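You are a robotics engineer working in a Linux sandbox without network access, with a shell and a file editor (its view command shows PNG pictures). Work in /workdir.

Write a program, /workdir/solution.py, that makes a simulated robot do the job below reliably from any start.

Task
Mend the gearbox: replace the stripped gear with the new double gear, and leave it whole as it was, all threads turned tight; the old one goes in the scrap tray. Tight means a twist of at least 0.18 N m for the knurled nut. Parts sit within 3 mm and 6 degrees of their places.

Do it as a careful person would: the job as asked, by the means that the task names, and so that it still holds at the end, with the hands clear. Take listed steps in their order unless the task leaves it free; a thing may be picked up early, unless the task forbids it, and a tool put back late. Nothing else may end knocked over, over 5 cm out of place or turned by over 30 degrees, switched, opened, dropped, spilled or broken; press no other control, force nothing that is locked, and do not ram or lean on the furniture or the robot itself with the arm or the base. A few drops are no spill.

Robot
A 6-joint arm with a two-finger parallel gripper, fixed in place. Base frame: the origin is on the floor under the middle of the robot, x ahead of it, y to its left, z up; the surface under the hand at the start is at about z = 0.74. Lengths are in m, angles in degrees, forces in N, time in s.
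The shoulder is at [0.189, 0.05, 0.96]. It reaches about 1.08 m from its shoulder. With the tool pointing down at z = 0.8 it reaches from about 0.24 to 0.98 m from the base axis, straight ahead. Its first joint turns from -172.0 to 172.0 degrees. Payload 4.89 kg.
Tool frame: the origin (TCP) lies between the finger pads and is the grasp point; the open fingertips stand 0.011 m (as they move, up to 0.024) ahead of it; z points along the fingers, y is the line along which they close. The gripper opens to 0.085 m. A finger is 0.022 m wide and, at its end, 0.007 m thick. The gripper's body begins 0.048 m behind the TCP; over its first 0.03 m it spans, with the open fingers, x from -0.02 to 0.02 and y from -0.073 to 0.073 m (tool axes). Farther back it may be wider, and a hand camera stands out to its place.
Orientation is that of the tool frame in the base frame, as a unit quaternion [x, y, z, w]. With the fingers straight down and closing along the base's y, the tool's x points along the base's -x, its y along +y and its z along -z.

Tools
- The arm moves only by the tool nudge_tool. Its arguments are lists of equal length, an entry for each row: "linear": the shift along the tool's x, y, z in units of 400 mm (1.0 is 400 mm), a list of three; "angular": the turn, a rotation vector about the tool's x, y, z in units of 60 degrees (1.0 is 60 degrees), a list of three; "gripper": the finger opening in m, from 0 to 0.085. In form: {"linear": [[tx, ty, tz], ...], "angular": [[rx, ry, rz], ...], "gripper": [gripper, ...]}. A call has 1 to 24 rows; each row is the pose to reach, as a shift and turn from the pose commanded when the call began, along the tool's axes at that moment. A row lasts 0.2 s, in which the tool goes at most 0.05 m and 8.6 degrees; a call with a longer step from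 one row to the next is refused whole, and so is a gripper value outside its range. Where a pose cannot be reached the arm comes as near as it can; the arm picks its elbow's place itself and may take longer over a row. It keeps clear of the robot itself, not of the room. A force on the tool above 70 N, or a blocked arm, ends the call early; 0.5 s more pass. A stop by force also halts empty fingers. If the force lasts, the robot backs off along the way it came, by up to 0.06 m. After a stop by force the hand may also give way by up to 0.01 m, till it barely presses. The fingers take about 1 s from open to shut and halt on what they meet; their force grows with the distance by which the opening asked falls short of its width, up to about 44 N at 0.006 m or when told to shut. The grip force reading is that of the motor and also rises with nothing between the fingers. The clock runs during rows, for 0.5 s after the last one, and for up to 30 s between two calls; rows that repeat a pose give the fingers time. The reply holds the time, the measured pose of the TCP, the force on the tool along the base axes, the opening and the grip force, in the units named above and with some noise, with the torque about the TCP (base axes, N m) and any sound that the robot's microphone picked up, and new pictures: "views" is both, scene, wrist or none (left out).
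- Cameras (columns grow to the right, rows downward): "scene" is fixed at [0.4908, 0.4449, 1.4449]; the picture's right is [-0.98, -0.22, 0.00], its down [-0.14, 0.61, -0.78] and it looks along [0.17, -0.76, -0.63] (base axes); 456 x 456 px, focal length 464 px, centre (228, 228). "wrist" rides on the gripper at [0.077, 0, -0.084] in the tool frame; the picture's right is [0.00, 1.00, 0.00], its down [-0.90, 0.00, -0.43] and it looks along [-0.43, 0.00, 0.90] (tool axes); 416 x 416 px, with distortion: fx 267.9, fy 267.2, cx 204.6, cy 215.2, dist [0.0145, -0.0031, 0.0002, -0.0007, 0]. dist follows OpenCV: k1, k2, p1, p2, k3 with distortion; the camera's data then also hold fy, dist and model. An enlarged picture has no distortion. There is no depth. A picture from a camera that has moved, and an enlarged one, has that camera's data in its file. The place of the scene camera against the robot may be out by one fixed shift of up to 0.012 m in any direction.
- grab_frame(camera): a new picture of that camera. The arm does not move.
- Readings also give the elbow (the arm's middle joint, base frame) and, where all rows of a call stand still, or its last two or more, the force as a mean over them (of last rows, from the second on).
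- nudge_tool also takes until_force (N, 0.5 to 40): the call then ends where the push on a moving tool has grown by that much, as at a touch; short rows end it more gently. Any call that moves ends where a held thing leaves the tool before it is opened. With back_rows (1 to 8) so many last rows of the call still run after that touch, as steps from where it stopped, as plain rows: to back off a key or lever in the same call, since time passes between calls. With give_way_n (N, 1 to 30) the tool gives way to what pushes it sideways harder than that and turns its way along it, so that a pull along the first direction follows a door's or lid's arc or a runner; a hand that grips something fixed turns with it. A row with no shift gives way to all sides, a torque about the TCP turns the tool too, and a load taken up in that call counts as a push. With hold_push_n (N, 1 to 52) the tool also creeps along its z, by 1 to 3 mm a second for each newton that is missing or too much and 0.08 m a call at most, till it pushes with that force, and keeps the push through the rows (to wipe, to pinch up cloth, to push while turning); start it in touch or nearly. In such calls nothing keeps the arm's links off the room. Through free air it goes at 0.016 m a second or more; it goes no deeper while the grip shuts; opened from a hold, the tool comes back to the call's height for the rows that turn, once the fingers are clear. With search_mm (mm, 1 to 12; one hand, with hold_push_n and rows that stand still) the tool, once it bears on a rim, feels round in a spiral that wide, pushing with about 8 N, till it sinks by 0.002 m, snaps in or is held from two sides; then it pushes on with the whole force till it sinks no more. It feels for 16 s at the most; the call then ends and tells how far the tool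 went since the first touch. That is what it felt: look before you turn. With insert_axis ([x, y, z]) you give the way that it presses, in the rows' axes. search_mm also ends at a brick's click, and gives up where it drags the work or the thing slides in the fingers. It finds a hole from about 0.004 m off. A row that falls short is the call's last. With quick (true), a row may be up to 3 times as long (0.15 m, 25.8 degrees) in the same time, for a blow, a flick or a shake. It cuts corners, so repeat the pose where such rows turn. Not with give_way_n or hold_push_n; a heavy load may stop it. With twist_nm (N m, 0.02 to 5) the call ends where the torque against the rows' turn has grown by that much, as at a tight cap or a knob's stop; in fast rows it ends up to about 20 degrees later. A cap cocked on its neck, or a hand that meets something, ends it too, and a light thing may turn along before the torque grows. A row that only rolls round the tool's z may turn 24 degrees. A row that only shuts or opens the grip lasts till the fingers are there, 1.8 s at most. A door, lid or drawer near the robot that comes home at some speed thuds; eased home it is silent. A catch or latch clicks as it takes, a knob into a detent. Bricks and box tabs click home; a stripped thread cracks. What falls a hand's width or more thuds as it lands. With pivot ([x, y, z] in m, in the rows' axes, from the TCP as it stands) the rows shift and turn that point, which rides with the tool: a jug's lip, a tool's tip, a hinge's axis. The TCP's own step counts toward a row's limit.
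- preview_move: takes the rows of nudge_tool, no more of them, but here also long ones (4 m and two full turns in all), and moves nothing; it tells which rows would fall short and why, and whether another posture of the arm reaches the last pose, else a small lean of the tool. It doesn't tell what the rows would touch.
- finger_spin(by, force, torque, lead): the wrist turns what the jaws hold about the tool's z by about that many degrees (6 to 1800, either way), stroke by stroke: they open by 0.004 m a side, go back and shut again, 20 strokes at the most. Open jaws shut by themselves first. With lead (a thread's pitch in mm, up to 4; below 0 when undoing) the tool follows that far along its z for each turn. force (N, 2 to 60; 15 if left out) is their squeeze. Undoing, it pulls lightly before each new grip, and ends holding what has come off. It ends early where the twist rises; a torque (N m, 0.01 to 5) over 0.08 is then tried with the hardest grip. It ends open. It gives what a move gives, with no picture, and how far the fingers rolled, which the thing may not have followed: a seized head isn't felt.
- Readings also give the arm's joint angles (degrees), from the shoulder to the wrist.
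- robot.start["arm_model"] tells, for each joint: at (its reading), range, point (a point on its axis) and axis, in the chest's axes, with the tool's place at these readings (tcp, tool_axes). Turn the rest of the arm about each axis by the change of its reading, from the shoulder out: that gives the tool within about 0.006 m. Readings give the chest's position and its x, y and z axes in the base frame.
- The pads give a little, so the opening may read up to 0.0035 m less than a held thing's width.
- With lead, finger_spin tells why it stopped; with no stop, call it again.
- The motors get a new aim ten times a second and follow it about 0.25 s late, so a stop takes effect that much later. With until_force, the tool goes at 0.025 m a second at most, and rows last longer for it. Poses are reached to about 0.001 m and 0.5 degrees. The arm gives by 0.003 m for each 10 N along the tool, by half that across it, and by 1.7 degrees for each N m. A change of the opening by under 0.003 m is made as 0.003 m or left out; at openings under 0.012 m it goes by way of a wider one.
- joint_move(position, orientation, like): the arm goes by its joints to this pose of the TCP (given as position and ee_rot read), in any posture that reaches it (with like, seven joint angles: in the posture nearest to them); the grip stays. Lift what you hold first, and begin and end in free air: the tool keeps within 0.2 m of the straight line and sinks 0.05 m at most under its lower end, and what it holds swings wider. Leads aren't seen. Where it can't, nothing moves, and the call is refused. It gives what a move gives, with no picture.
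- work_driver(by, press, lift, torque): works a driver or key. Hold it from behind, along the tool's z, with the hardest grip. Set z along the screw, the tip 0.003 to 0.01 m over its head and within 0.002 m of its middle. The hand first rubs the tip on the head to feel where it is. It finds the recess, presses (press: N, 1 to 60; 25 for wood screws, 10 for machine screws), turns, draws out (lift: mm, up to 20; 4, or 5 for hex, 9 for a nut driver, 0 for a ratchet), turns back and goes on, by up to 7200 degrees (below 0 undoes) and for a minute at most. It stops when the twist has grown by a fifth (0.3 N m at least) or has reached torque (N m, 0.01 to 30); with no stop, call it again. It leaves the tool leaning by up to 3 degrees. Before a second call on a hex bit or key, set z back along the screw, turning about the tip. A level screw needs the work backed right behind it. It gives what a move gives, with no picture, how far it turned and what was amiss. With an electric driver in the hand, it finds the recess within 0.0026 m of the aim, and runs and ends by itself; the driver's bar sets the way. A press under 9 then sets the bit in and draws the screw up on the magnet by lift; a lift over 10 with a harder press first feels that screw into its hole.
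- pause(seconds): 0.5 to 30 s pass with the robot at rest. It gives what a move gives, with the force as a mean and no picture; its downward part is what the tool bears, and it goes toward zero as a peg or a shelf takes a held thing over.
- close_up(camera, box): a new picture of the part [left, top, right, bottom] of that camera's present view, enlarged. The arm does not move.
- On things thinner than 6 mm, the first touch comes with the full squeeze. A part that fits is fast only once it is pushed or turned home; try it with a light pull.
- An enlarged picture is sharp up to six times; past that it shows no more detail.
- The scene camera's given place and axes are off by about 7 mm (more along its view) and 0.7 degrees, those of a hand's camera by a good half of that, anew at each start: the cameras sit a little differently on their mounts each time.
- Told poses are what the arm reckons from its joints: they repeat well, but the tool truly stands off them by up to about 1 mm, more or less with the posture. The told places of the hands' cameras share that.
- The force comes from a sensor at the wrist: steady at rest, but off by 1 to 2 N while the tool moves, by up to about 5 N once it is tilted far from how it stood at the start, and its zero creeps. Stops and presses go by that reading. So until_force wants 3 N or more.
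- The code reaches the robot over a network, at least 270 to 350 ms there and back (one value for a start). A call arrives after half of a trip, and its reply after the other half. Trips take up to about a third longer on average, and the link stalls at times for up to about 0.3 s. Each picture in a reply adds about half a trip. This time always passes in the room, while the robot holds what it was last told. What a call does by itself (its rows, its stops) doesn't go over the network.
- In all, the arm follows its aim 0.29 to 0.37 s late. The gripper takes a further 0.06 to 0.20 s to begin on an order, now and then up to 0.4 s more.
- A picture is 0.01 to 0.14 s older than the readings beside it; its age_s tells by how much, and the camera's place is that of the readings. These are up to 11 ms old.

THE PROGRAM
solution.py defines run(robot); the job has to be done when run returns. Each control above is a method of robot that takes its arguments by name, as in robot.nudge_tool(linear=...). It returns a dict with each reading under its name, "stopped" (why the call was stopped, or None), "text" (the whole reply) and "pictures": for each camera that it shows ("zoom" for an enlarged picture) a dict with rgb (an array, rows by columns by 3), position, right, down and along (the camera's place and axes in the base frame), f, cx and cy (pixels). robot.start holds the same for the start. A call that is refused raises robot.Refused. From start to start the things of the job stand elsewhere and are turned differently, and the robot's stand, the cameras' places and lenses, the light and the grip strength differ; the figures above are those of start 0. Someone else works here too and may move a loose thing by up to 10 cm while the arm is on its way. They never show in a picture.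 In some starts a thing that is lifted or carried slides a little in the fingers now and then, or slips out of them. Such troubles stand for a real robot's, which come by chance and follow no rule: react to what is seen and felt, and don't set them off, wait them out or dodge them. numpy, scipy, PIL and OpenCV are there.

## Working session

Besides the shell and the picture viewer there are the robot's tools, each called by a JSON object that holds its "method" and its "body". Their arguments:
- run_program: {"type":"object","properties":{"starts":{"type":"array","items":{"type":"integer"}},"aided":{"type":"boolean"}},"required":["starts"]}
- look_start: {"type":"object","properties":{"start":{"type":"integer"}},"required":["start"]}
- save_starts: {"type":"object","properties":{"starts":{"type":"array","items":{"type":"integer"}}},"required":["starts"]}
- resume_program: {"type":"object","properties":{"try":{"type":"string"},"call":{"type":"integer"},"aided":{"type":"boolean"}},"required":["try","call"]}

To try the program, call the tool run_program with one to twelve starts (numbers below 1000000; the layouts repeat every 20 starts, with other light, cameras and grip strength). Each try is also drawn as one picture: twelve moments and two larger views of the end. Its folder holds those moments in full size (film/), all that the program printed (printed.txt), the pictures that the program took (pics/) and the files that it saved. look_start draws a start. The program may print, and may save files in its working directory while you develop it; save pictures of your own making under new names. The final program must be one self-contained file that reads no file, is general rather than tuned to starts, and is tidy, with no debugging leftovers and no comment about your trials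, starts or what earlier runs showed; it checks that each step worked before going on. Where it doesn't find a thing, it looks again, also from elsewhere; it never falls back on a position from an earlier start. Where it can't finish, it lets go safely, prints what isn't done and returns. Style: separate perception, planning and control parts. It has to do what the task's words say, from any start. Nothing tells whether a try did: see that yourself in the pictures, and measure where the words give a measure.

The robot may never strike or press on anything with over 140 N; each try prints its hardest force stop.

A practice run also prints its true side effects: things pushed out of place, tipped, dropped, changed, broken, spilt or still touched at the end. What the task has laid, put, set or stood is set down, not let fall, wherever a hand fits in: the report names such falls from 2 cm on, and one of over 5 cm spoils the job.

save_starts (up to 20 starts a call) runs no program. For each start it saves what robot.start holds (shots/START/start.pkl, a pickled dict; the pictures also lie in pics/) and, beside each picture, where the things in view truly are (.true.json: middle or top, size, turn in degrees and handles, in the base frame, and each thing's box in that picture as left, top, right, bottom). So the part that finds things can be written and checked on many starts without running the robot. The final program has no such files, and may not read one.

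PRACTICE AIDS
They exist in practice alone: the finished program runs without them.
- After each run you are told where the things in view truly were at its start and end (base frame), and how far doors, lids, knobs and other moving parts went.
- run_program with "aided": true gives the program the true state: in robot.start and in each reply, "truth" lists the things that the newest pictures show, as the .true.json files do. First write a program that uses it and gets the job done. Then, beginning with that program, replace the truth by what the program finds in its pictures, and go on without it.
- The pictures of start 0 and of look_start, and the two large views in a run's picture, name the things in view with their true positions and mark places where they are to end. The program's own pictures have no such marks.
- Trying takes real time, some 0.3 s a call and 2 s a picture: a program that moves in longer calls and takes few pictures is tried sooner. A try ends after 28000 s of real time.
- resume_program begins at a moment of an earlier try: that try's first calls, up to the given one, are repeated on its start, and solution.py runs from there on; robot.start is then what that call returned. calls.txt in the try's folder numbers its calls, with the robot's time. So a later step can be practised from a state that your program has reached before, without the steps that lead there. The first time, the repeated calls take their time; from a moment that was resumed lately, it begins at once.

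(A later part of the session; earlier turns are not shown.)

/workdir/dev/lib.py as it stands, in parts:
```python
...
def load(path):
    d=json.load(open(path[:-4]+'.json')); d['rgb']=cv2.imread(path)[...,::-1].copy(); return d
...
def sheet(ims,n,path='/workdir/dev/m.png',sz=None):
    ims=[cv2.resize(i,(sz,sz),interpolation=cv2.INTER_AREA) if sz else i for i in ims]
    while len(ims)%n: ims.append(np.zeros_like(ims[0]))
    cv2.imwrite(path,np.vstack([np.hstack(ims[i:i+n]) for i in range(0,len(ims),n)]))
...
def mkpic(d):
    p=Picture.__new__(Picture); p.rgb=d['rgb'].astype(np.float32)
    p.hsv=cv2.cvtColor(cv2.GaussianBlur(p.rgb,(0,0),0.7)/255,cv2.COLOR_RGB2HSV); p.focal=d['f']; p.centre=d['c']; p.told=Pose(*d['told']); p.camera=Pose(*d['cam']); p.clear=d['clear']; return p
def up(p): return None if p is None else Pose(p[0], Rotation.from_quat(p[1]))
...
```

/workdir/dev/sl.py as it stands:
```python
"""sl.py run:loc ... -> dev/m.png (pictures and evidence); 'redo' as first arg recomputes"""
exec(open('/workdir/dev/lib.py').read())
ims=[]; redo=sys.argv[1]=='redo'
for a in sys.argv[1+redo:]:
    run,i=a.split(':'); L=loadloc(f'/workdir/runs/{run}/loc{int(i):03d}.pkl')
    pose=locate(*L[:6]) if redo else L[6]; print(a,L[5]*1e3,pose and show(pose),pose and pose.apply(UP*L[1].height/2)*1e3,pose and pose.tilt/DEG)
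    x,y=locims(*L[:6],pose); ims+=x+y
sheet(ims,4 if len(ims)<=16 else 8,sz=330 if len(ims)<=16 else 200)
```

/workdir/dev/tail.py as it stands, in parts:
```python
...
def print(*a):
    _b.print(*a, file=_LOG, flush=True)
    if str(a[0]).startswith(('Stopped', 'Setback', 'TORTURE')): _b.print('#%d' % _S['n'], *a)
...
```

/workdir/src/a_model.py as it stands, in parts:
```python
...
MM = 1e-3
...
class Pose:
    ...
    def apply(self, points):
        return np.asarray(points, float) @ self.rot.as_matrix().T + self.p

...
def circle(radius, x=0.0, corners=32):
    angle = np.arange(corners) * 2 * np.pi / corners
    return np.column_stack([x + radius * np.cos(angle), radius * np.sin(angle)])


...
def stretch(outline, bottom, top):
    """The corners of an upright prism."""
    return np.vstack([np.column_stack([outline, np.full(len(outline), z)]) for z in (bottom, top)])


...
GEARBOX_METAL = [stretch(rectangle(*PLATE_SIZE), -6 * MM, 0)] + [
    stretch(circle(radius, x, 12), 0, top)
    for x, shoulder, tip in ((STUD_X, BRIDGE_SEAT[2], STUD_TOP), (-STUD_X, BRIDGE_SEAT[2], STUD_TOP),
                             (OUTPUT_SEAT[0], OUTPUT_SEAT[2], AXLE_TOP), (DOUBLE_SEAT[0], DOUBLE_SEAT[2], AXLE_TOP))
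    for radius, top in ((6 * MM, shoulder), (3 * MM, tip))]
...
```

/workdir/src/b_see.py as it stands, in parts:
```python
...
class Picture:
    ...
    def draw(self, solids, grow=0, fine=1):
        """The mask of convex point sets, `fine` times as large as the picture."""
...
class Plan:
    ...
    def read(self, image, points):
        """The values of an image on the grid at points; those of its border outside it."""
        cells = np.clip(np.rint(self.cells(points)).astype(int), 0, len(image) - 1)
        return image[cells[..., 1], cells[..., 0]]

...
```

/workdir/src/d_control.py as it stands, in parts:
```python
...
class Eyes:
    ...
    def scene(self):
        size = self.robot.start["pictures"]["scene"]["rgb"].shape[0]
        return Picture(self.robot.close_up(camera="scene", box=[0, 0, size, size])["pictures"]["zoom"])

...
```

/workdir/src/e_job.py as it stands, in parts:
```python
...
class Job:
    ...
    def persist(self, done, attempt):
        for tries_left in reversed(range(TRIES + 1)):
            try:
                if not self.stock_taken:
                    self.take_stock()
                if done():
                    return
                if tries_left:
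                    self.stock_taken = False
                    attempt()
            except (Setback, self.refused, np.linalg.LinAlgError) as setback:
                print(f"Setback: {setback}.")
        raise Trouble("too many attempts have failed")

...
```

```bash
cd /workdir && ls runs/026_start31 | head -50; cat dev/pl.py
```

```text
calls.txt
film
film.png
fit001.pkl
fit002.pkl
fit003.pkl
fit004.pkl
fit005.pkl
fit006.pkl
fit007.pkl
fit008.pkl
fit009.pkl
fit010.pkl
fit011.pkl
fit012.pkl
fit013.pkl
fit014.pkl
fit015.pkl
fit016.pkl
fit017.pkl
fit018.pkl
fit019.pkl
fit020.pkl
fit021.pkl
fit022.pkl
fit023.pkl
fit024.pkl
fit025.pkl
fit026.pkl
fit027.pkl
fit028.pkl
fit029.pkl
fit030.pkl
fit031.pkl
fit032.pkl
fit033.pkl
fit034.pkl
fit035.pkl
fit036.pkl
fit037.pkl
fit038.pkl
fit039.pkl
fit040.pkl
fit041.pkl
fit042.pkl
fit043.pkl
fit044.pkl
fit045.pkl
fit046.pkl
fit047.pkl
"""helpers: planner from a saved state; exec this"""
exec(open('/workdir/dev/lib.py').read()); exec(open('/workdir/src/c_plan.py').read())
import glob
def bench_of(st):
    b=Bench(); b.board_z=st['z']; board,b.frame,b.tray,_=map(up,st['poses']); b.place_board(board); b.fixtures=[np.array(f) for f in st['fixtures']]
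    for p,(s,q,last,t) in zip(b.parts,st['parts']): p.seated=s; p.pose=up(q)
    b.bare=beyond(b.board,BOARD_SIZE,b.plan.points)<0
    return b
def planner_of(run,b):
    s0=eval(open(f'/workdir/runs/{run}/start0.txt').read()); return Planner(b,Reach(s0),up(s0['camera']))
def sh(b,pl,t): return '%s y%.0f s%.0f tw%.0f'%((t.p-b.frame.p)*1e3,t.yaw/DEG,slant(t)/DEG,pl.reach.twist(t)/DEG)
def lean_of(t): return -np.arcsin(t.rot.apply([1,0,0])[2])/DEG
```

```bash
cd /workdir && python3 dev/sl.py 026_start31:1 026_start31:3
```

```text
026_start31:1 [ 614.59 -603.92  785.23] None None None
026_start31:3 [ 771.18 -513.12  760.23] [ 769.99 -534.65  746.06] yaw 15.00 tilt [30.14  8.08] [ 773.67 -533.66  751.93] 32.99999999999999
```

View /workdir/dev/m.png

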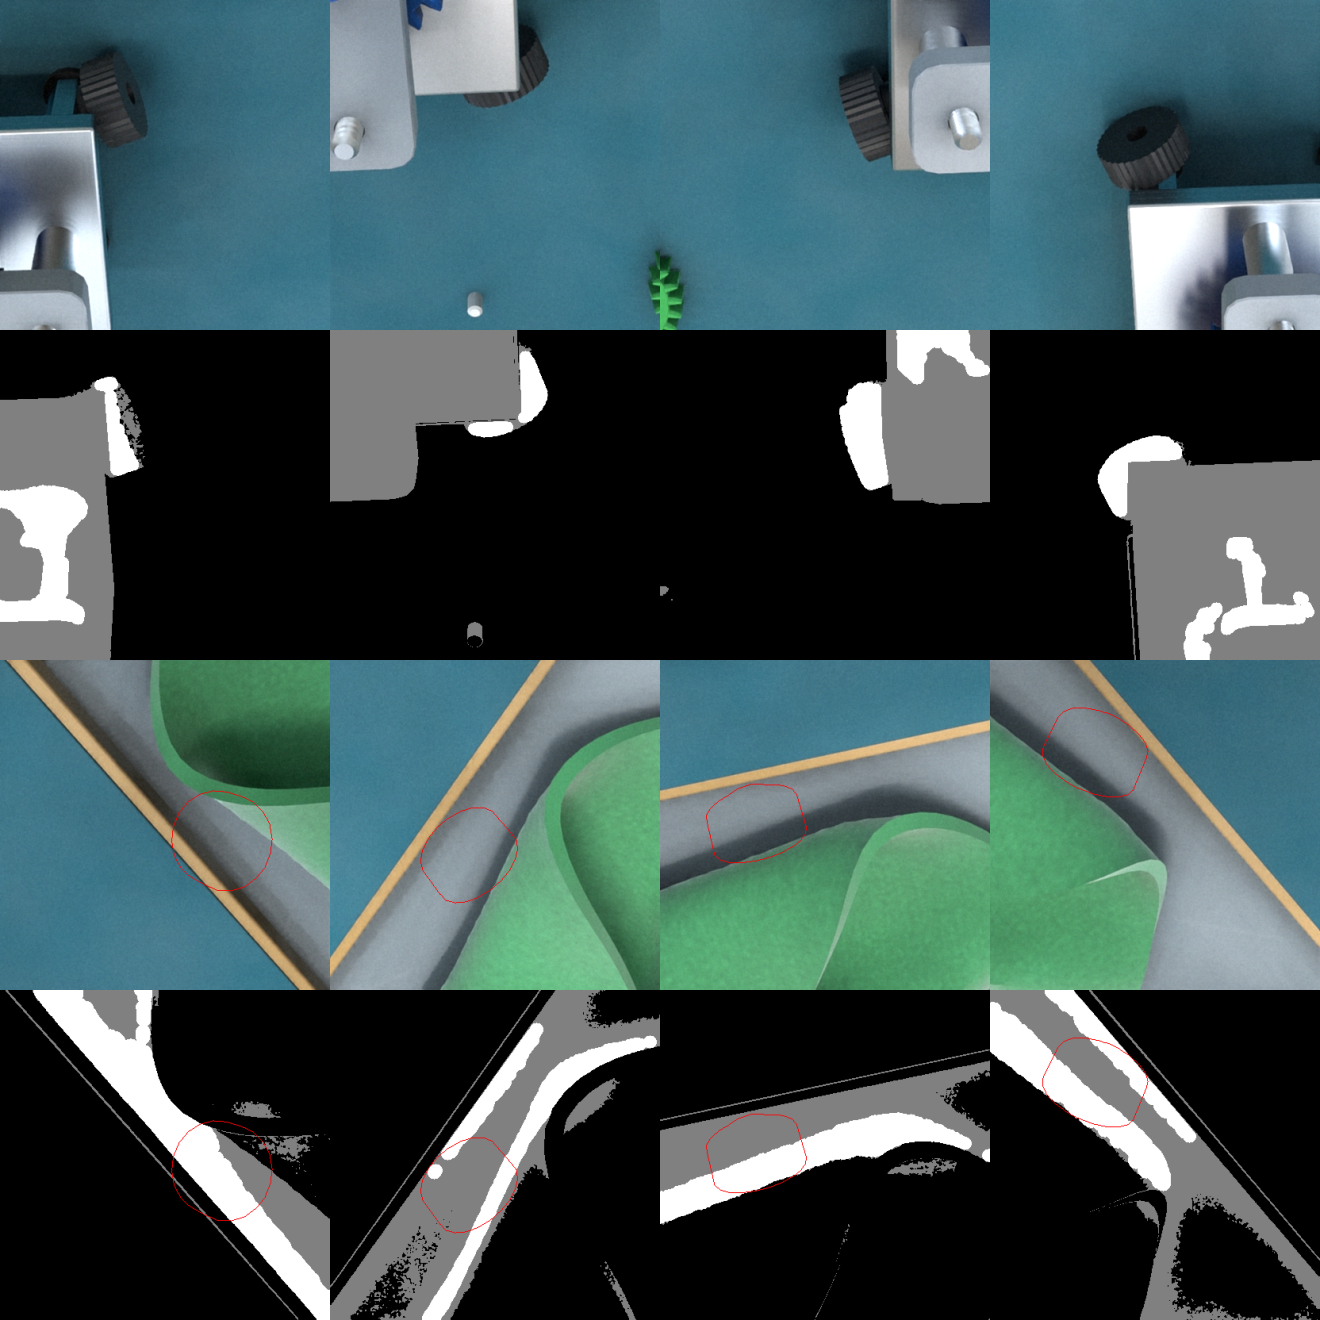

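```bash
cd /workdir && python3 dev/sl.py 026_start28:9 026_start28:10
```

```text
026_start28:9 [ 597.   -686.    759.73] [ 601.4  -684.11  768.51] yaw -164.25 tilt [-26.31  -7.42] [ 598.18 -685.01  762.36] 151.5
026_start28:10 [ 731.5  -592.51  760.73] [ 725.46 -600.21  763.24] yaw 63.00 tilt [26.   51.03] [ 728.64 -593.97  763.43] 88.5
```

View /workdir/dev/m.png

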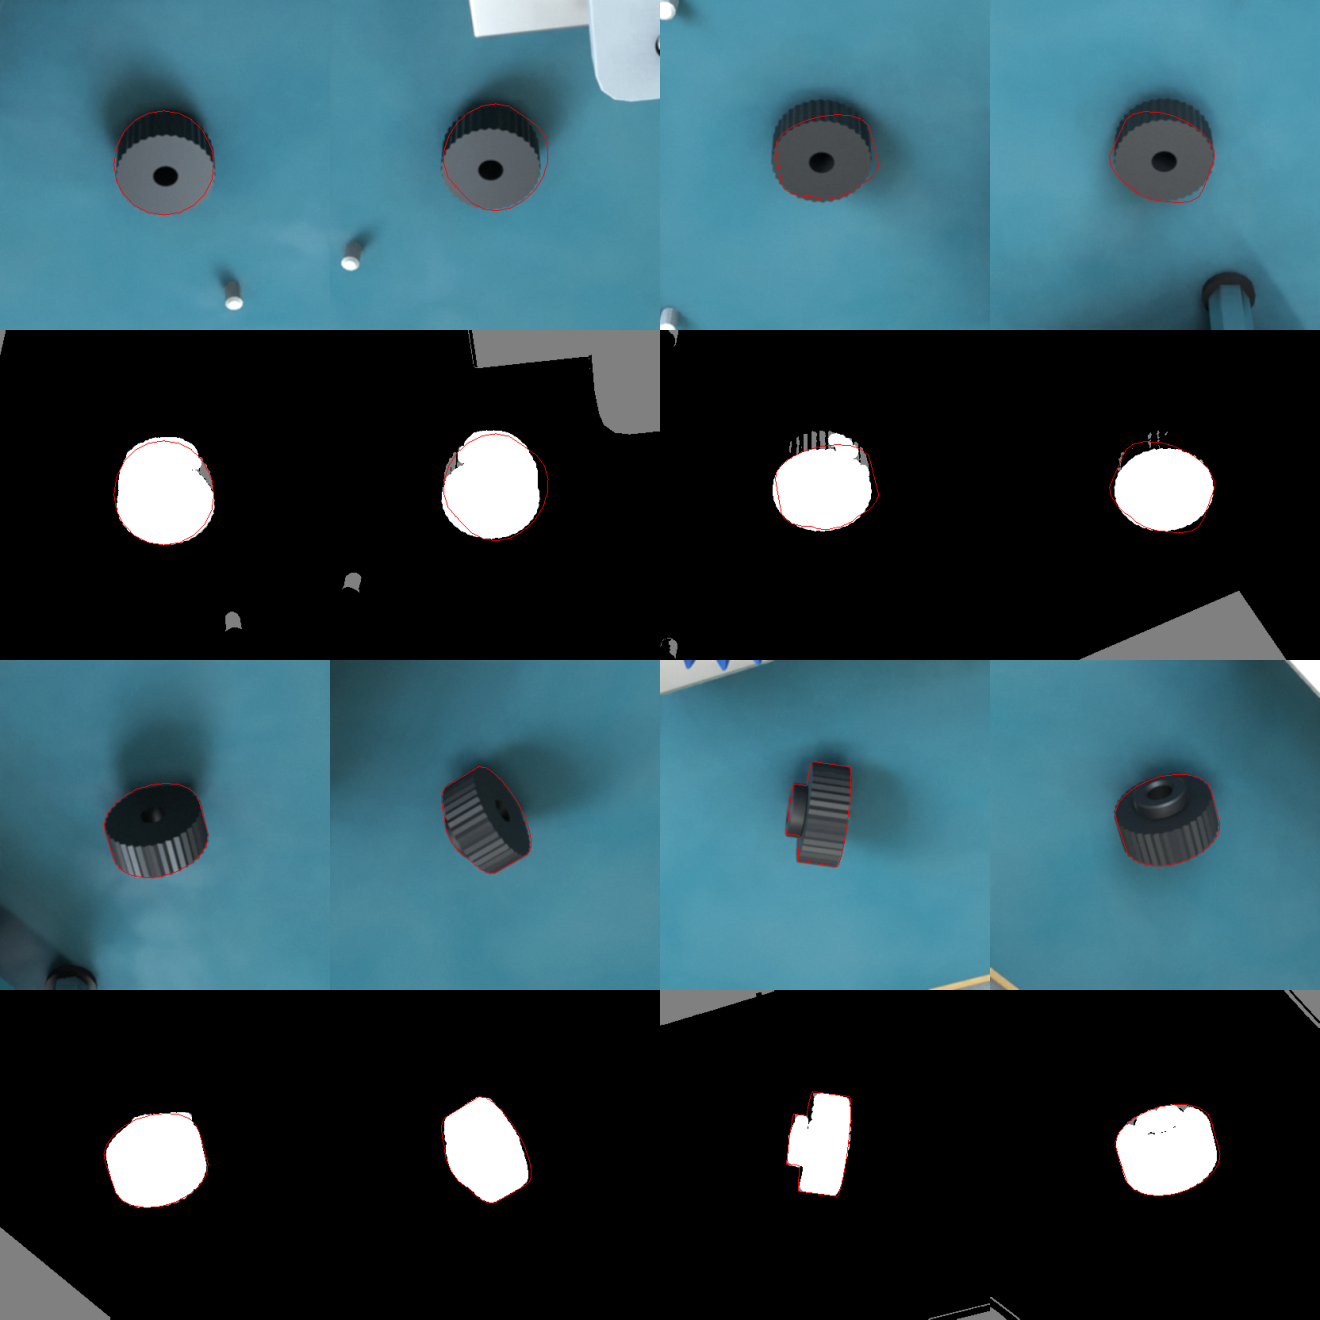

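```bash
cd /workdir && for r in runs/01[6789]_* runs/02[12]_*; do n=$(grep -c "left the fingers" $r/log.txt); s=$(grep -c "^Setback" $r/log.txt); if [ $s -gt 0 ]; then echo "$r drops $n setbacks $s: $(grep "^Setback" $r/log.txt | sed 's/Setback: //' | sort | uniq -c | tr '\n' ' ' | tr -s ' ' | cut -c1-230)"; fi; done; grep -c . /tmp/tl_new3.txt; ls runs/*/loc*.pkl | wc -l
```

```text
runs/016_start0 drops 4 setbacks 5:  1 the new double gear does not go down on its seat. 4 the part has left the fingers. 
runs/016_start1 drops 4 setbacks 14:  10 the knurled nut found no level place. 4 the part has left the fingers. 
runs/016_start10 drops 2 setbacks 2:  2 the part has left the fingers. 
runs/016_start11 drops 3 setbacks 3:  3 the part has left the fingers. 
runs/016_start15 drops 4 setbacks 5:  1 the new double gear did not come into the grip. 4 the part has left the fingers. 
runs/016_start16 drops 2 setbacks 2:  2 the part has left the fingers. 
runs/016_start2 drops 4 setbacks 13:  6 the knurled nut does not lie where it did. 3 the knurled nut found no level place. 4 the part has left the fingers. 
runs/016_start5 drops 5 setbacks 12:  1 the knurled nut did not come into the grip. 6 the knurled nut found no level place. 5 the part has left the fingers. 
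runs/016_start6 drops 4 setbacks 17:  12 the bearing bridge lies where the hand cannot grip it. 1 the output gear does not go down on its seat. 4 the part has left the fingers. 
runs/016_start7 drops 1 setbacks 1:  1 the part has left the fingers. 
runs/016_start8 drops 4 setbacks 11:  7 the new double gear does not go down on its seat. 4 the part has left the fingers. 
runs/017_start1 drops 2 setbacks 2:  2 the part has left the fingers. 
runs/017_start12 drops 4 setbacks 11:  1 the bearing bridge did not come into the grip. 6 the bearing bridge lay where the hand could not grip it. 4 the part has left the fingers. 
runs/017_start13 drops 1 setbacks 12:  11 the bearing bridge lay where the hand could not grip it. 1 the part has left the fingers. 
runs/017_start17 drops 3 setbacks 3:  3 the part has left the fingers. 
runs/017_start18 drops 4 setbacks 4:  4 the part has left the fingers. 
runs/017_start2 drops 2 setbacks 13:  11 the bearing bridge lay where the hand could not grip it. 2 the part has left the fingers. 
runs/017_start3 drops 4 setbacks 6:  1 the arm did not get where it was sent (stopped in row 3: the held thing left the tool; the commanded pose is now the measured one). 1 the bearing bridge lay where the hand could not grip it. 4 the part has left the fingers. 
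runs/017_start4 drops 4 setbacks 4:  4 the part has left the fingers. 
runs/017_start5 drops 5 setbacks 5:  5 the part has left the fingers. 
runs/017_start6 drops 5 setbacks 5:  5 the part has left the fingers. 
runs/017_start8 drops 4 setbacks 4:  4 the part has left the fingers. 
runs/018_start24 drops 1 setbacks 1:  1 the part has left the fingers. 
runs/018_start27 drops 0 setbacks 1:  1 the knurled nut did not come into the grip. 
runs/019_start32 drops 1 setbacks 1:  1 the part has left the fingers. 
runs/019_start33 drops 0 setbacks 1:  1 the output gear does not lie as it did. 
runs/019_start37 drops 0 setbacks 1:  1 the new double gear does not lie as it did. 
runs/019_start39 drops 0 setbacks 1:  1 the new double gear did not come into the grip. 
runs/019_start42 drops 0 setbacks 3:  1 the knurled nut did not come into the grip. 2 the knurled nut lay where the hand could not grip it. 
runs/021_start45 drops 1 setbacks 1:  1 the part has left the fingers. 
runs/021_start47 drops 1 setbacks 2:  1 the output gear does not lie as it did. 1 the part has left the fingers. 
runs/021_start49 drops 0 setbacks 1:  1 the output gear does not lie as it did. 
runs/021_start52 drops 0 setbacks 1:  1 the fingers met something at the bearing bridge. 
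runs/021_start53 drops 0 setbacks 4:  3 the arm did not get where it was sent (out of reach). 1 the knurled nut did not come into the grip. 
runs/021_start55 drops 0 setbacks 1:  1 the fingers met something at the bearing bridge. 
runs/022_start61 drops 0 setbacks 1:  1 the new double gear does not lie as it did. 
runs/022_start63 drops 1 setbacks 1:  1 the part has left the fingers. 
runs/022_start64 drops 0 setbacks 1:  1 the output gear does not lie as it did. 
runs/022_start66 drops 0 setbacks 1:  1 the new double gear did not come into the grip. 
158
250
```

```bash
cd /workdir && cat /tmp/tl_new3.txt | grep knurled | cut -c1-150
```

```text
015_start4:1 knurled true z757 tilt 0 | [-66.   30.2   7.1] tilt 100 | [-0.2  0.2  0.1] tilt 0 1.9s
016_start0:1 knurled true z757 tilt 0 | [ 0.   1.8 -0.2] tilt 1 | [ 0.1  1.8 -0.4] tilt 1 1.7s
016_start1:1 knurled true z757 tilt 0 | [-0.8 -1.  -0. ] tilt 0 | [-0.8 -1.  -0. ] tilt 0 1.8s
016_start1:2 knurled true z757 tilt 180 | [-1.4  0.2  0.4] tilt 179 | [-1.4  0.   0.4] tilt 179 1.8s
016_start1:3 knurled true z757 tilt 180 | [-1.  -0.8  0.2] tilt 180 | [-1.1 -0.8  0.2] tilt 179 1.7s
016_start1:4 knurled true z757 tilt 180 | [-0.9 -0.4  0.2] tilt 180 | [-0.9 -0.5  0.2] tilt 180 1.7s
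016_start2:1 knurled true z757 tilt 180 | [-1.6  0.6  0. ] tilt 179 | [-1.6  0.6 -0.1] tilt 178 1.8s
016_start2:2 knurled true z757 tilt 180 | [-1.6  0.6 -0.4] tilt 180 | [-1.7  0.4 -0.4] tilt 180 1.8s
016_start2:3 knurled true z763 tilt 147 | [-0.8  4.  -5.9] tilt 6 | [-1.5  1.2 -0.3] tilt 147 2.1s
016_start2:4 knurled true z763 tilt 147 | [-0.6  4.  -5.9] tilt 7 | [-1.4  1.2 -0.3] tilt 146 2.3s
016_start2:5 knurled true z763 tilt 147 | [-0.8  4.1 -5.9] tilt 6 | [-1.5  1.3 -0.3] tilt 147 2.1s
016_start2:6 knurled true z763 tilt 147 | [-0.7  3.8 -5.9] tilt 6 | [-1.5  1.2 -0.2] tilt 145 2.1s
016_start2:7 knurled true z763 tilt 147 | [-0.7  4.  -5.9] tilt 6 | [-1.4  1.3 -0.2] tilt 145 2.2s
016_start2:8 knurled true z763 tilt 147 | [-0.8  4.  -5.9] tilt 6 | [-1.4  1.2 -0.6] tilt 147 2.0s
016_start2:9 knurled true z763 tilt 147 | [-0.5  3.9 -5.9] tilt 7 | [-1.4  1.2 -0.5] tilt 146 2.2s
016_start5:1 knurled true z757 tilt 180 | [ 0.5 -0.2 -0.4] tilt 179 | [ 0.5 -0.2 -0.6] tilt 180 1.9s
016_start5:5 knurled true z757 tilt 0 | [ 0.7  0.4 -0.6] tilt 1 | [ 0.6  0.5 -0.6] tilt 0 1.8s
016_start5:6 knurled true z763 tilt 90 | [-0.3 -0.1 -0.5] tilt 92 | [-0.2 -0.2 -0.5] tilt 91 1.9s
016_start5:7 knurled true z757 tilt 0 | [-0.4 -0.5 -0.8] tilt 0 | [-0.3 -0.4 -0.8] tilt 0 1.9s
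016_start6:1 knurled true z757 tilt 180 | [ 0.  -0.2  0. ] tilt 180 | [ 0.  -0.1 -0.2] tilt 180 1.9s
016_start7:1 knurled true z831 tilt 0 | [-0.5 -1.1 -0.8] tilt 2 | [-0.4 -1.1 -1. ] tilt 1 1.8s
017_start1:2 knurled true z782 tilt 0 | [ -1.3  -0.7 -24.9] tilt 1 | [ -1.3  -0.6 -24.9] tilt 1 1.9s
017_start17:1 knurled true z831 tilt 0 | [ 0.9  0.7 -0.8] tilt 0 | [ 0.7  0.6 -0.7] tilt 1 2.0s
017_start17:2 knurled true z757 tilt 0 | [ 1.7  1.1 -0.2] tilt 2 | [ 1.6  1.1 -0.2] tilt 3 1.7s
017_start18:1 knurled true z757 tilt 0 | [-1.4  0.2 -0.4] tilt 1 | [-1.6  0.2 -0.6] tilt 0 1.9s
017_start18:2 knurled true z792 tilt 0 | [-1.8 -0.2 -0.4] tilt 0 | [-1.9 -0.  -0.6] tilt 0 2.1s
017_start18:3 knurled true z757 tilt 0 | [-1.2  0.5 -0.6] tilt 0 | [-1.2  0.3 -0.6] tilt 0 1.8s
017_start3:6 knurled true z757 tilt 0 | [-0.5  1.3 -0.2] tilt 1 | [-0.5  1.3 -0.2] tilt 0 2.0s
017_start5:1 knurled true z792 tilt 0 | [-0.5 -0.1 -0.3] tilt 2 | [-0.5 -0.1 -0.3] tilt 2 2.2s
017_start6:1 knurled true z757 tilt 180 | [ 0.4 -0.5  0.3] tilt 179 | [ 0.4 -0.4  0.1] tilt 179 1.9s
017_start6:2 knurled true z757 tilt 0 | [-0.5 -0.4 -0.1] tilt 0 | [-0.5 -0.4 -0.1] tilt 0 2.0s
017_start6:3 knurled true z763 tilt 90 | [ 0.5 -0.4 -0. ] tilt 89 | [ 0.6 -0.4 -0. ] tilt 89 1.8s
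017_start6:4 knurled true z757 tilt 0 | [ 0.1 -0.  -0.1] tilt 0 | [ 0.2 -0.1 -0.1] tilt 0 1.8s
018_start27:1 knurled | NO TRUTH tilt 0 | NO TRUTH tilt 1 1.7s
019_start32:1 knurled | NO TRUTH tilt 0 | NO TRUTH tilt 0 1.9s
019_start42:1 knurled | None | None 1.8s
019_start42:2 knurled | None | None 2.0s
019_start42:3 knurled | None | None 1.7s
019_start42:4 knurled | NO TRUTH tilt 1 | NO TRUTH tilt 0 2.0s
019_start42:5 knurled | NO TRUTH tilt 72 | None 2.0s
019_start42:6 knurled | None | None 2.0s
019_start42:7 knurled | None | None 2.1s
019_start42:8 knurled | None | None 2.1s
019_start42:9 knurled | None | None 1.9s
019_start42:10 knurled | None | None 2.1s
019_start42:11 knurled | None | None 2.1s
019_start42:12 knurled | None | None 1.9s
019_start42:13 knurled | None | None 2.1s
019_start42:14 knurled | None | None 1.8s
019_start42:15 knurled | None | None 1.8s
019_start42:16 knurled | None | None 1.7s
019_start42:17 knurled | None | None 1.9s
019_start42:18 knurled | None | None 1.8s
019_start42:19 knurled | None | None 1.9s
019_start42:20 knurled | None | None 2.0s
019_start42:21 knurled | None | None 1.9s
020_start42:1 knurled | NO TRUTH tilt 2 | NO TRUTH tilt 1 2.0s
021_start53:1 knurled | NO TRUTH tilt 174 | NO TRUTH tilt 0 1.9s
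021_start53:2 knurled | NO TRUTH tilt 90 | NO TRUTH tilt 90 1.8s
021_start53:3 knurled | NO TRUTH tilt 175 | NO TRUTH tilt 0 1.7s
021_start53:4 knurled | NO TRUTH tilt 145 | NO TRUTH tilt 90 1.8s
021_start53:5 knurled | NO TRUTH tilt 173 | NO TRUTH tilt 0 1.9s
021_start53:6 knurled | NO TRUTH tilt 90 | NO TRUTH tilt 90 1.7s
021_start53:7 knurled | NO TRUTH tilt 0 | NO TRUTH tilt 0 2.0s
```

```bash
cd /workdir && ls runs/026_start31/pics | head -8; ls runs/00*/pics | head -40; ls dev; python3 - <<'E'
import cv2,glob
ims=[]
for s in (0,2,3,7):
    f=sorted(glob.glob(f'/workdir/shots/{s}/pics/*scene.png'))[0]
    import json
    t=json.load(open(f[:-4]+'.true.json'))
    t=t if isinstance(t,list) else t.get('things',t)
    g=[x for x in t if 'gearbox' in x['name']][0]
    l,tp,r,b=g['box']; c=((l+r)//2,(tp+b)//2); h=max(r-l,b-tp)//2+10
    im=cv2.imread(f)[max(0,int(c[1]-h)):int(c[1]+h),max(0,int(c[0]-h)):int(c[0]+h)]
    ims.append(cv2.resize(im,(400,400),interpolation=cv2.INTER_CUBIC))
import numpy as np
cv2.imwrite('/workdir/dev/m.png',np.hstack(ims))
E
```

```text
000_scene.json
000_scene.png
000_wrist.json
000_wrist.png
001_zoom.json
001_zoom.png
004_zoom.json
004_zoom.png
runs/002_start2/pics:
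000_scene.json
000_scene.png
000_wrist.json
000_wrist.png
001_zoom.json
001_zoom.png
002_scene.json
002_scene.png
003_zoom.json
003_zoom.png
004_wrist.json
004_wrist.png
005_wrist.json
005_wrist.png
006_zoom.json
006_zoom.png
007_wrist.json
007_wrist.png
009_wrist.json
009_wrist.png

runs/003_start2/pics:
000_scene.json
000_scene.png
000_wrist.json
000_wrist.png
028_wrist.json
028_wrist.png
030_wrist.json
030_wrist.png
033_wrist.json
033_wrist.png
036_wrist.json
036_wrist.png
039_wrist.json
039_wrist.png

runs/004_start2/pics:
040_wrist.json
base.py
build.py
cal.py
cal2.npy
col.py
ed.py
ev.py
geo.py
k.py
lg.sh
lib.py
m.png
mont.py
ov.py
pl.py
scenes.png
sf.py
sim.py
sl.py
t1.py
t10.py
t11.py
t12.py
t13.py
t14.py
t15.py
t16.py
t2.py
t3.py
t4.py
t5.py
t6.py
t7.py
t8.py
t9.py
tail.py
tl.py
torque.py
torture.py
vis.py
wb.py
wrists.pngTraceback (most recent call last):
  File "<stdin>", line 8, in <module>
IndexError: list index out of range
```

View /workdir/dev/m.png

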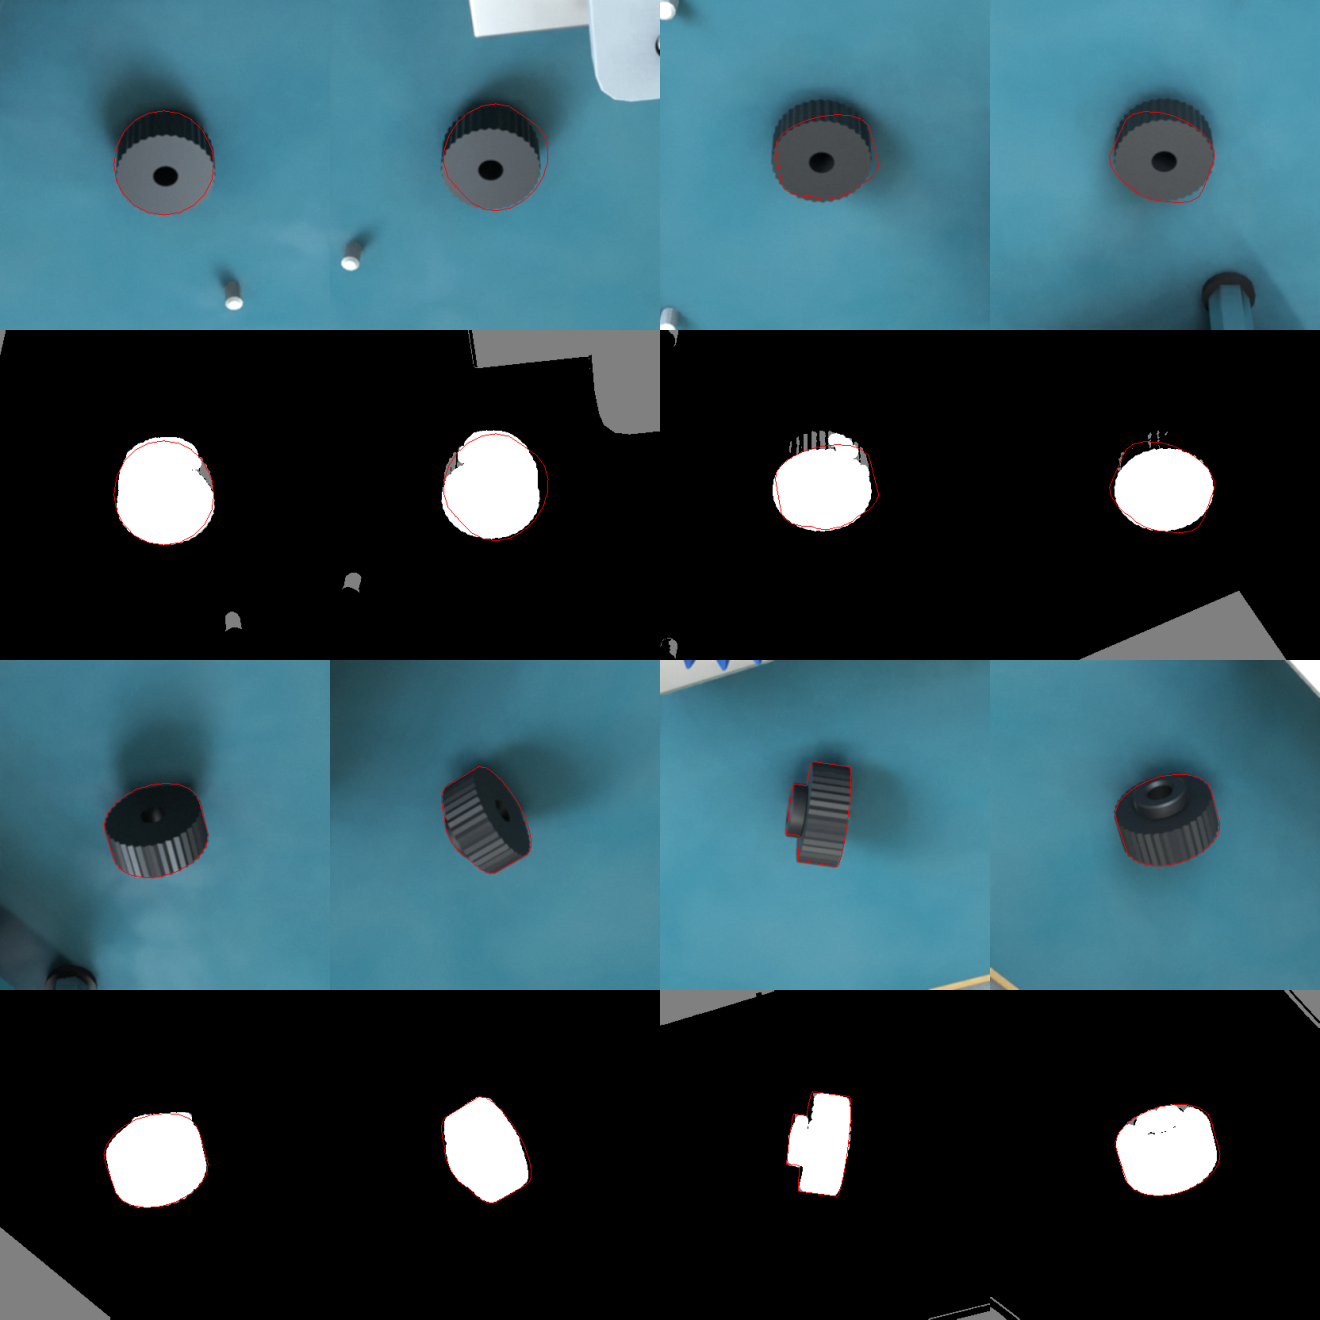

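```bash
cd /workdir && python3 - <<'E'
import cv2,glob,json,numpy as np
f=sorted(glob.glob('/workdir/shots/0/pics/*scene.png'))[0]
t=json.load(open(f[:-4]+'.true.json')); print(type(t), str(t)[:1500])
ims=[cv2.imread(f'/workdir/runs/002_start2/pics/{n}_zoom.png') for n in ('001','003','006')]+[cv2.imread('/workdir/runs/026_start31/pics/001_zoom.png')]
cv2.imwrite('/workdir/dev/m.png',np.vstack([np.hstack([cv2.resize(i,(500,500)) for i in ims[k:k+2]]) for k in (0,2)]))
E
```

```text
<class 'dict'> {'time_s': 0.0, 'things': [{'name': 'double gear', 'centre': [0.574, -0.567, 0.76], 'size': [0.055, 0.056, 0.02], 'yaw': 171.0, 'tilt': 0, 'foot_top_z': [0.75, 0.77], 'box': [268, 184, 289, 198]}, {'name': 'output gear', 'centre': [0.585, -0.383, 0.811], 'size': [0.055, 0.056, 0.026], 'yaw': -90.0, 'tilt': 0, 'foot_top_z': [0.798, 0.824], 'box': [253, 208, 277, 226]}, {'name': 'bearing bridge', 'centre': [0.585, -0.35, 0.814], 'size': [0.168, 0.028, 0.008], 'yaw': -90.0, 'tilt': 0, 'foot_top_z': [0.81, 0.818], 'box': [250, 201, 274, 249]}, {'name': 'knurled nut', 'centre': [0.585, -0.277, 0.825], 'size': [0.026, 0.026, 0.014], 'yaw': -90.0, 'tilt': 0, 'foot_top_z': [0.818, 0.832], 'box': [251, 233, 264, 245]}, {'name': 'knurled nut', 'centre': [0.585, -0.423, 0.825], 'size': [0.026, 0.026, 0.014], 'yaw': -90.0, 'tilt': 0, 'foot_top_z': [0.818, 0.832], 'box': [262, 194, 274, 204]}, {'name': 'stripped gear', 'centre': [0.585, -0.346, 0.798], 'size': [0.055, 0.056, 0.02], 'yaw': -90.0, 'tilt': 0, 'foot_top_z': [0.788, 0.808], 'box': [250, 223, 275, 239]}, {'name': 'scrap tray', 'top': [0.61, -0.145, 0.754], 'size': [0.114, 0.094], 'yaw': -90.0}, {'name': 'gearbox frame', 'centre': [0.585, -0.35, 0.788], 'size': [0.172, 0.076, 0.076], 'yaw': -90.0, 'tilt': 0, 'foot_top_z': [0.75, 0.826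], 'box': [238, 208, 284, 272]}, {'name': 'motor pinion', 'centre': [0.585, -0.31, 0.791], 'moves': 'turns', 'axis': [0.0, 0.0, 1.0], 'pivot': [0.585, -0.31, 0.785], 'now': 0.0, 'shut_open': [0.0, 3
```

View /workdir/dev/m.png

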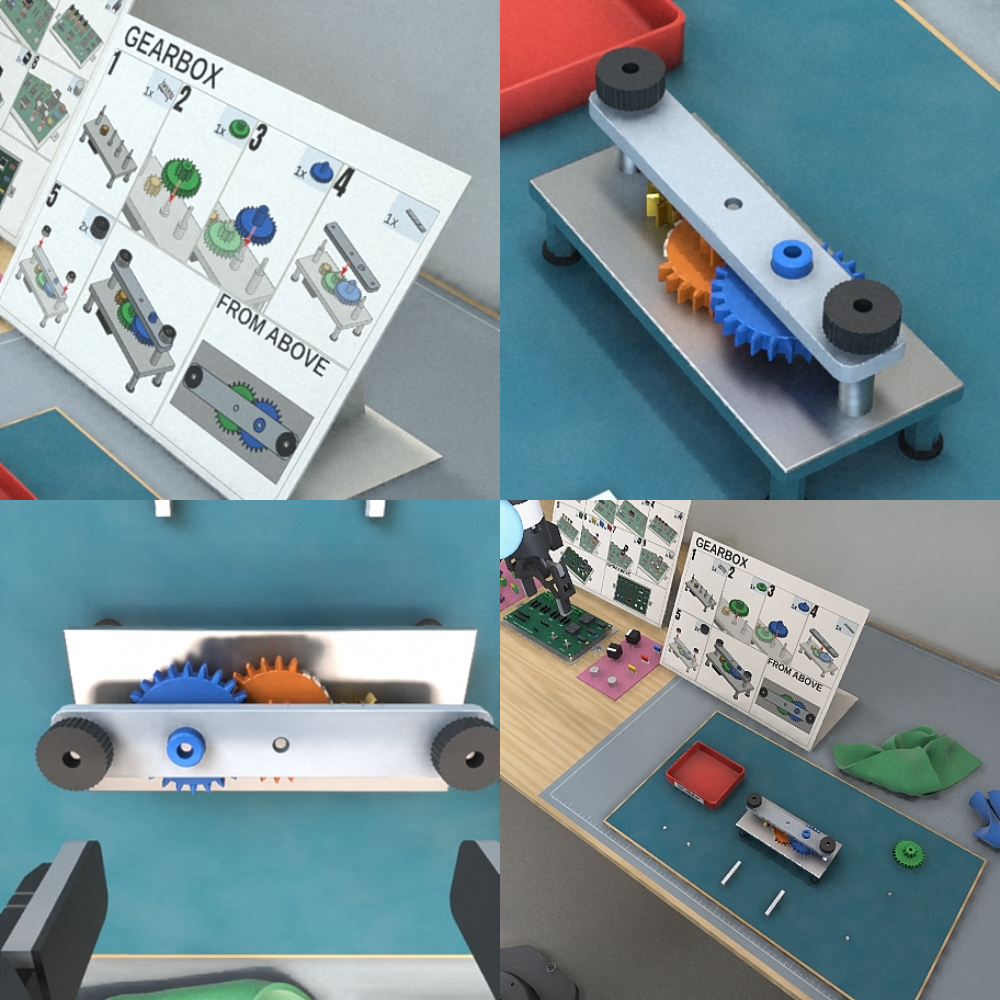

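```bash
cd /workdir && cat > dev/t17.py <<'E'
exec(open('/workdir/dev/lib.py').read())
import glob
# pictures that see far under the plate
out=[]
feet=[stretch(circle(7.5*MM,corners=16)+[sx*77*MM,sy*29*MM],-35*MM,-31*MM) for sx in(1,-1) for sy in (1,-1)]
legs=[stretch(circle(5.5*MM,corners=6)+[sx*77*MM,sy*29*MM],-31*MM,-6*MM) for sx in(1,-1) for sy in (1,-1)]
motor=stretch(circle(14*MM,-40*MM,16),-33*MM,-6*MM)
C=[]
for f in sorted(glob.glob('/workdir/runs/02[126]*/loc*.pkl'))+sorted(glob.glob('/workdir/runs/01[789]*/loc*.pkl')):
    d=pickle.load(open(f,'rb')); fr=up(d['state']['poses'][1])
    for k,q in enumerate(d['pictures']):
        p=mkpic(q); plate=p.draw([fr.apply(GEARBOX_METAL[0])])
        a=(p.draw([fr.apply(motor)])&~plate).sum(); b=(p.draw([fr.apply(s) for s in feet])&~plate).sum()
        C.append((a,b,f,k))
def im(c):
    d=pickle.load(open(c[2],'rb')); fr=up(d['state']['poses'][1]); p=mkpic(d['pictures'][c[3]])
    i=((p.rgb/255)**.6*255).clip(0,255).astype(np.uint8)[...,::-1].copy()
    for s in feet+[motor,GEARBOX_METAL[0]]:
        m=p.draw([fr.apply(s)]).astype(np.uint8); cv2.drawContours(i,cv2.findContours(m,cv2.RETR_LIST,cv2.CHAIN_APPROX_NONE)[0],-1,(0,0,255),1)
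    return i
A=sorted(C,key=lambda c:-c[0])[:12:3]; B=sorted(C,key=lambda c:-c[1])[:25:5]
print(A,B); sheet([im(c) for c in A+B],3)
E
python3 dev/t17.py
```

```text
[(np.int64(715), np.int64(151), '/workdir/runs/026_start25/loc002.pkl', 2), (np.int64(330), np.int64(829), '/workdir/runs/026_start30/loc002.pkl', 0), (np.int64(307), np.int64(803), '/workdir/runs/017_start4/loc001.pkl', 0), (np.int64(250), np.int64(824), '/workdir/runs/017_start12/loc009.pkl', 0)] [(np.int64(0), np.int64(7995), '/workdir/runs/026_start31/loc009.pkl', 1), (np.int64(0), np.int64(5903), '/workdir/runs/026_start31/loc002.pkl', 1), (np.int64(0), np.int64(5806), '/workdir/runs/019_start42/loc018.pkl', 3), (np.int64(0), np.int64(5157), '/workdir/runs/026_start21/loc002.pkl', 0), (np.int64(0), np.int64(4403), '/workdir/runs/026_start31/loc009.pkl', 0)]
```

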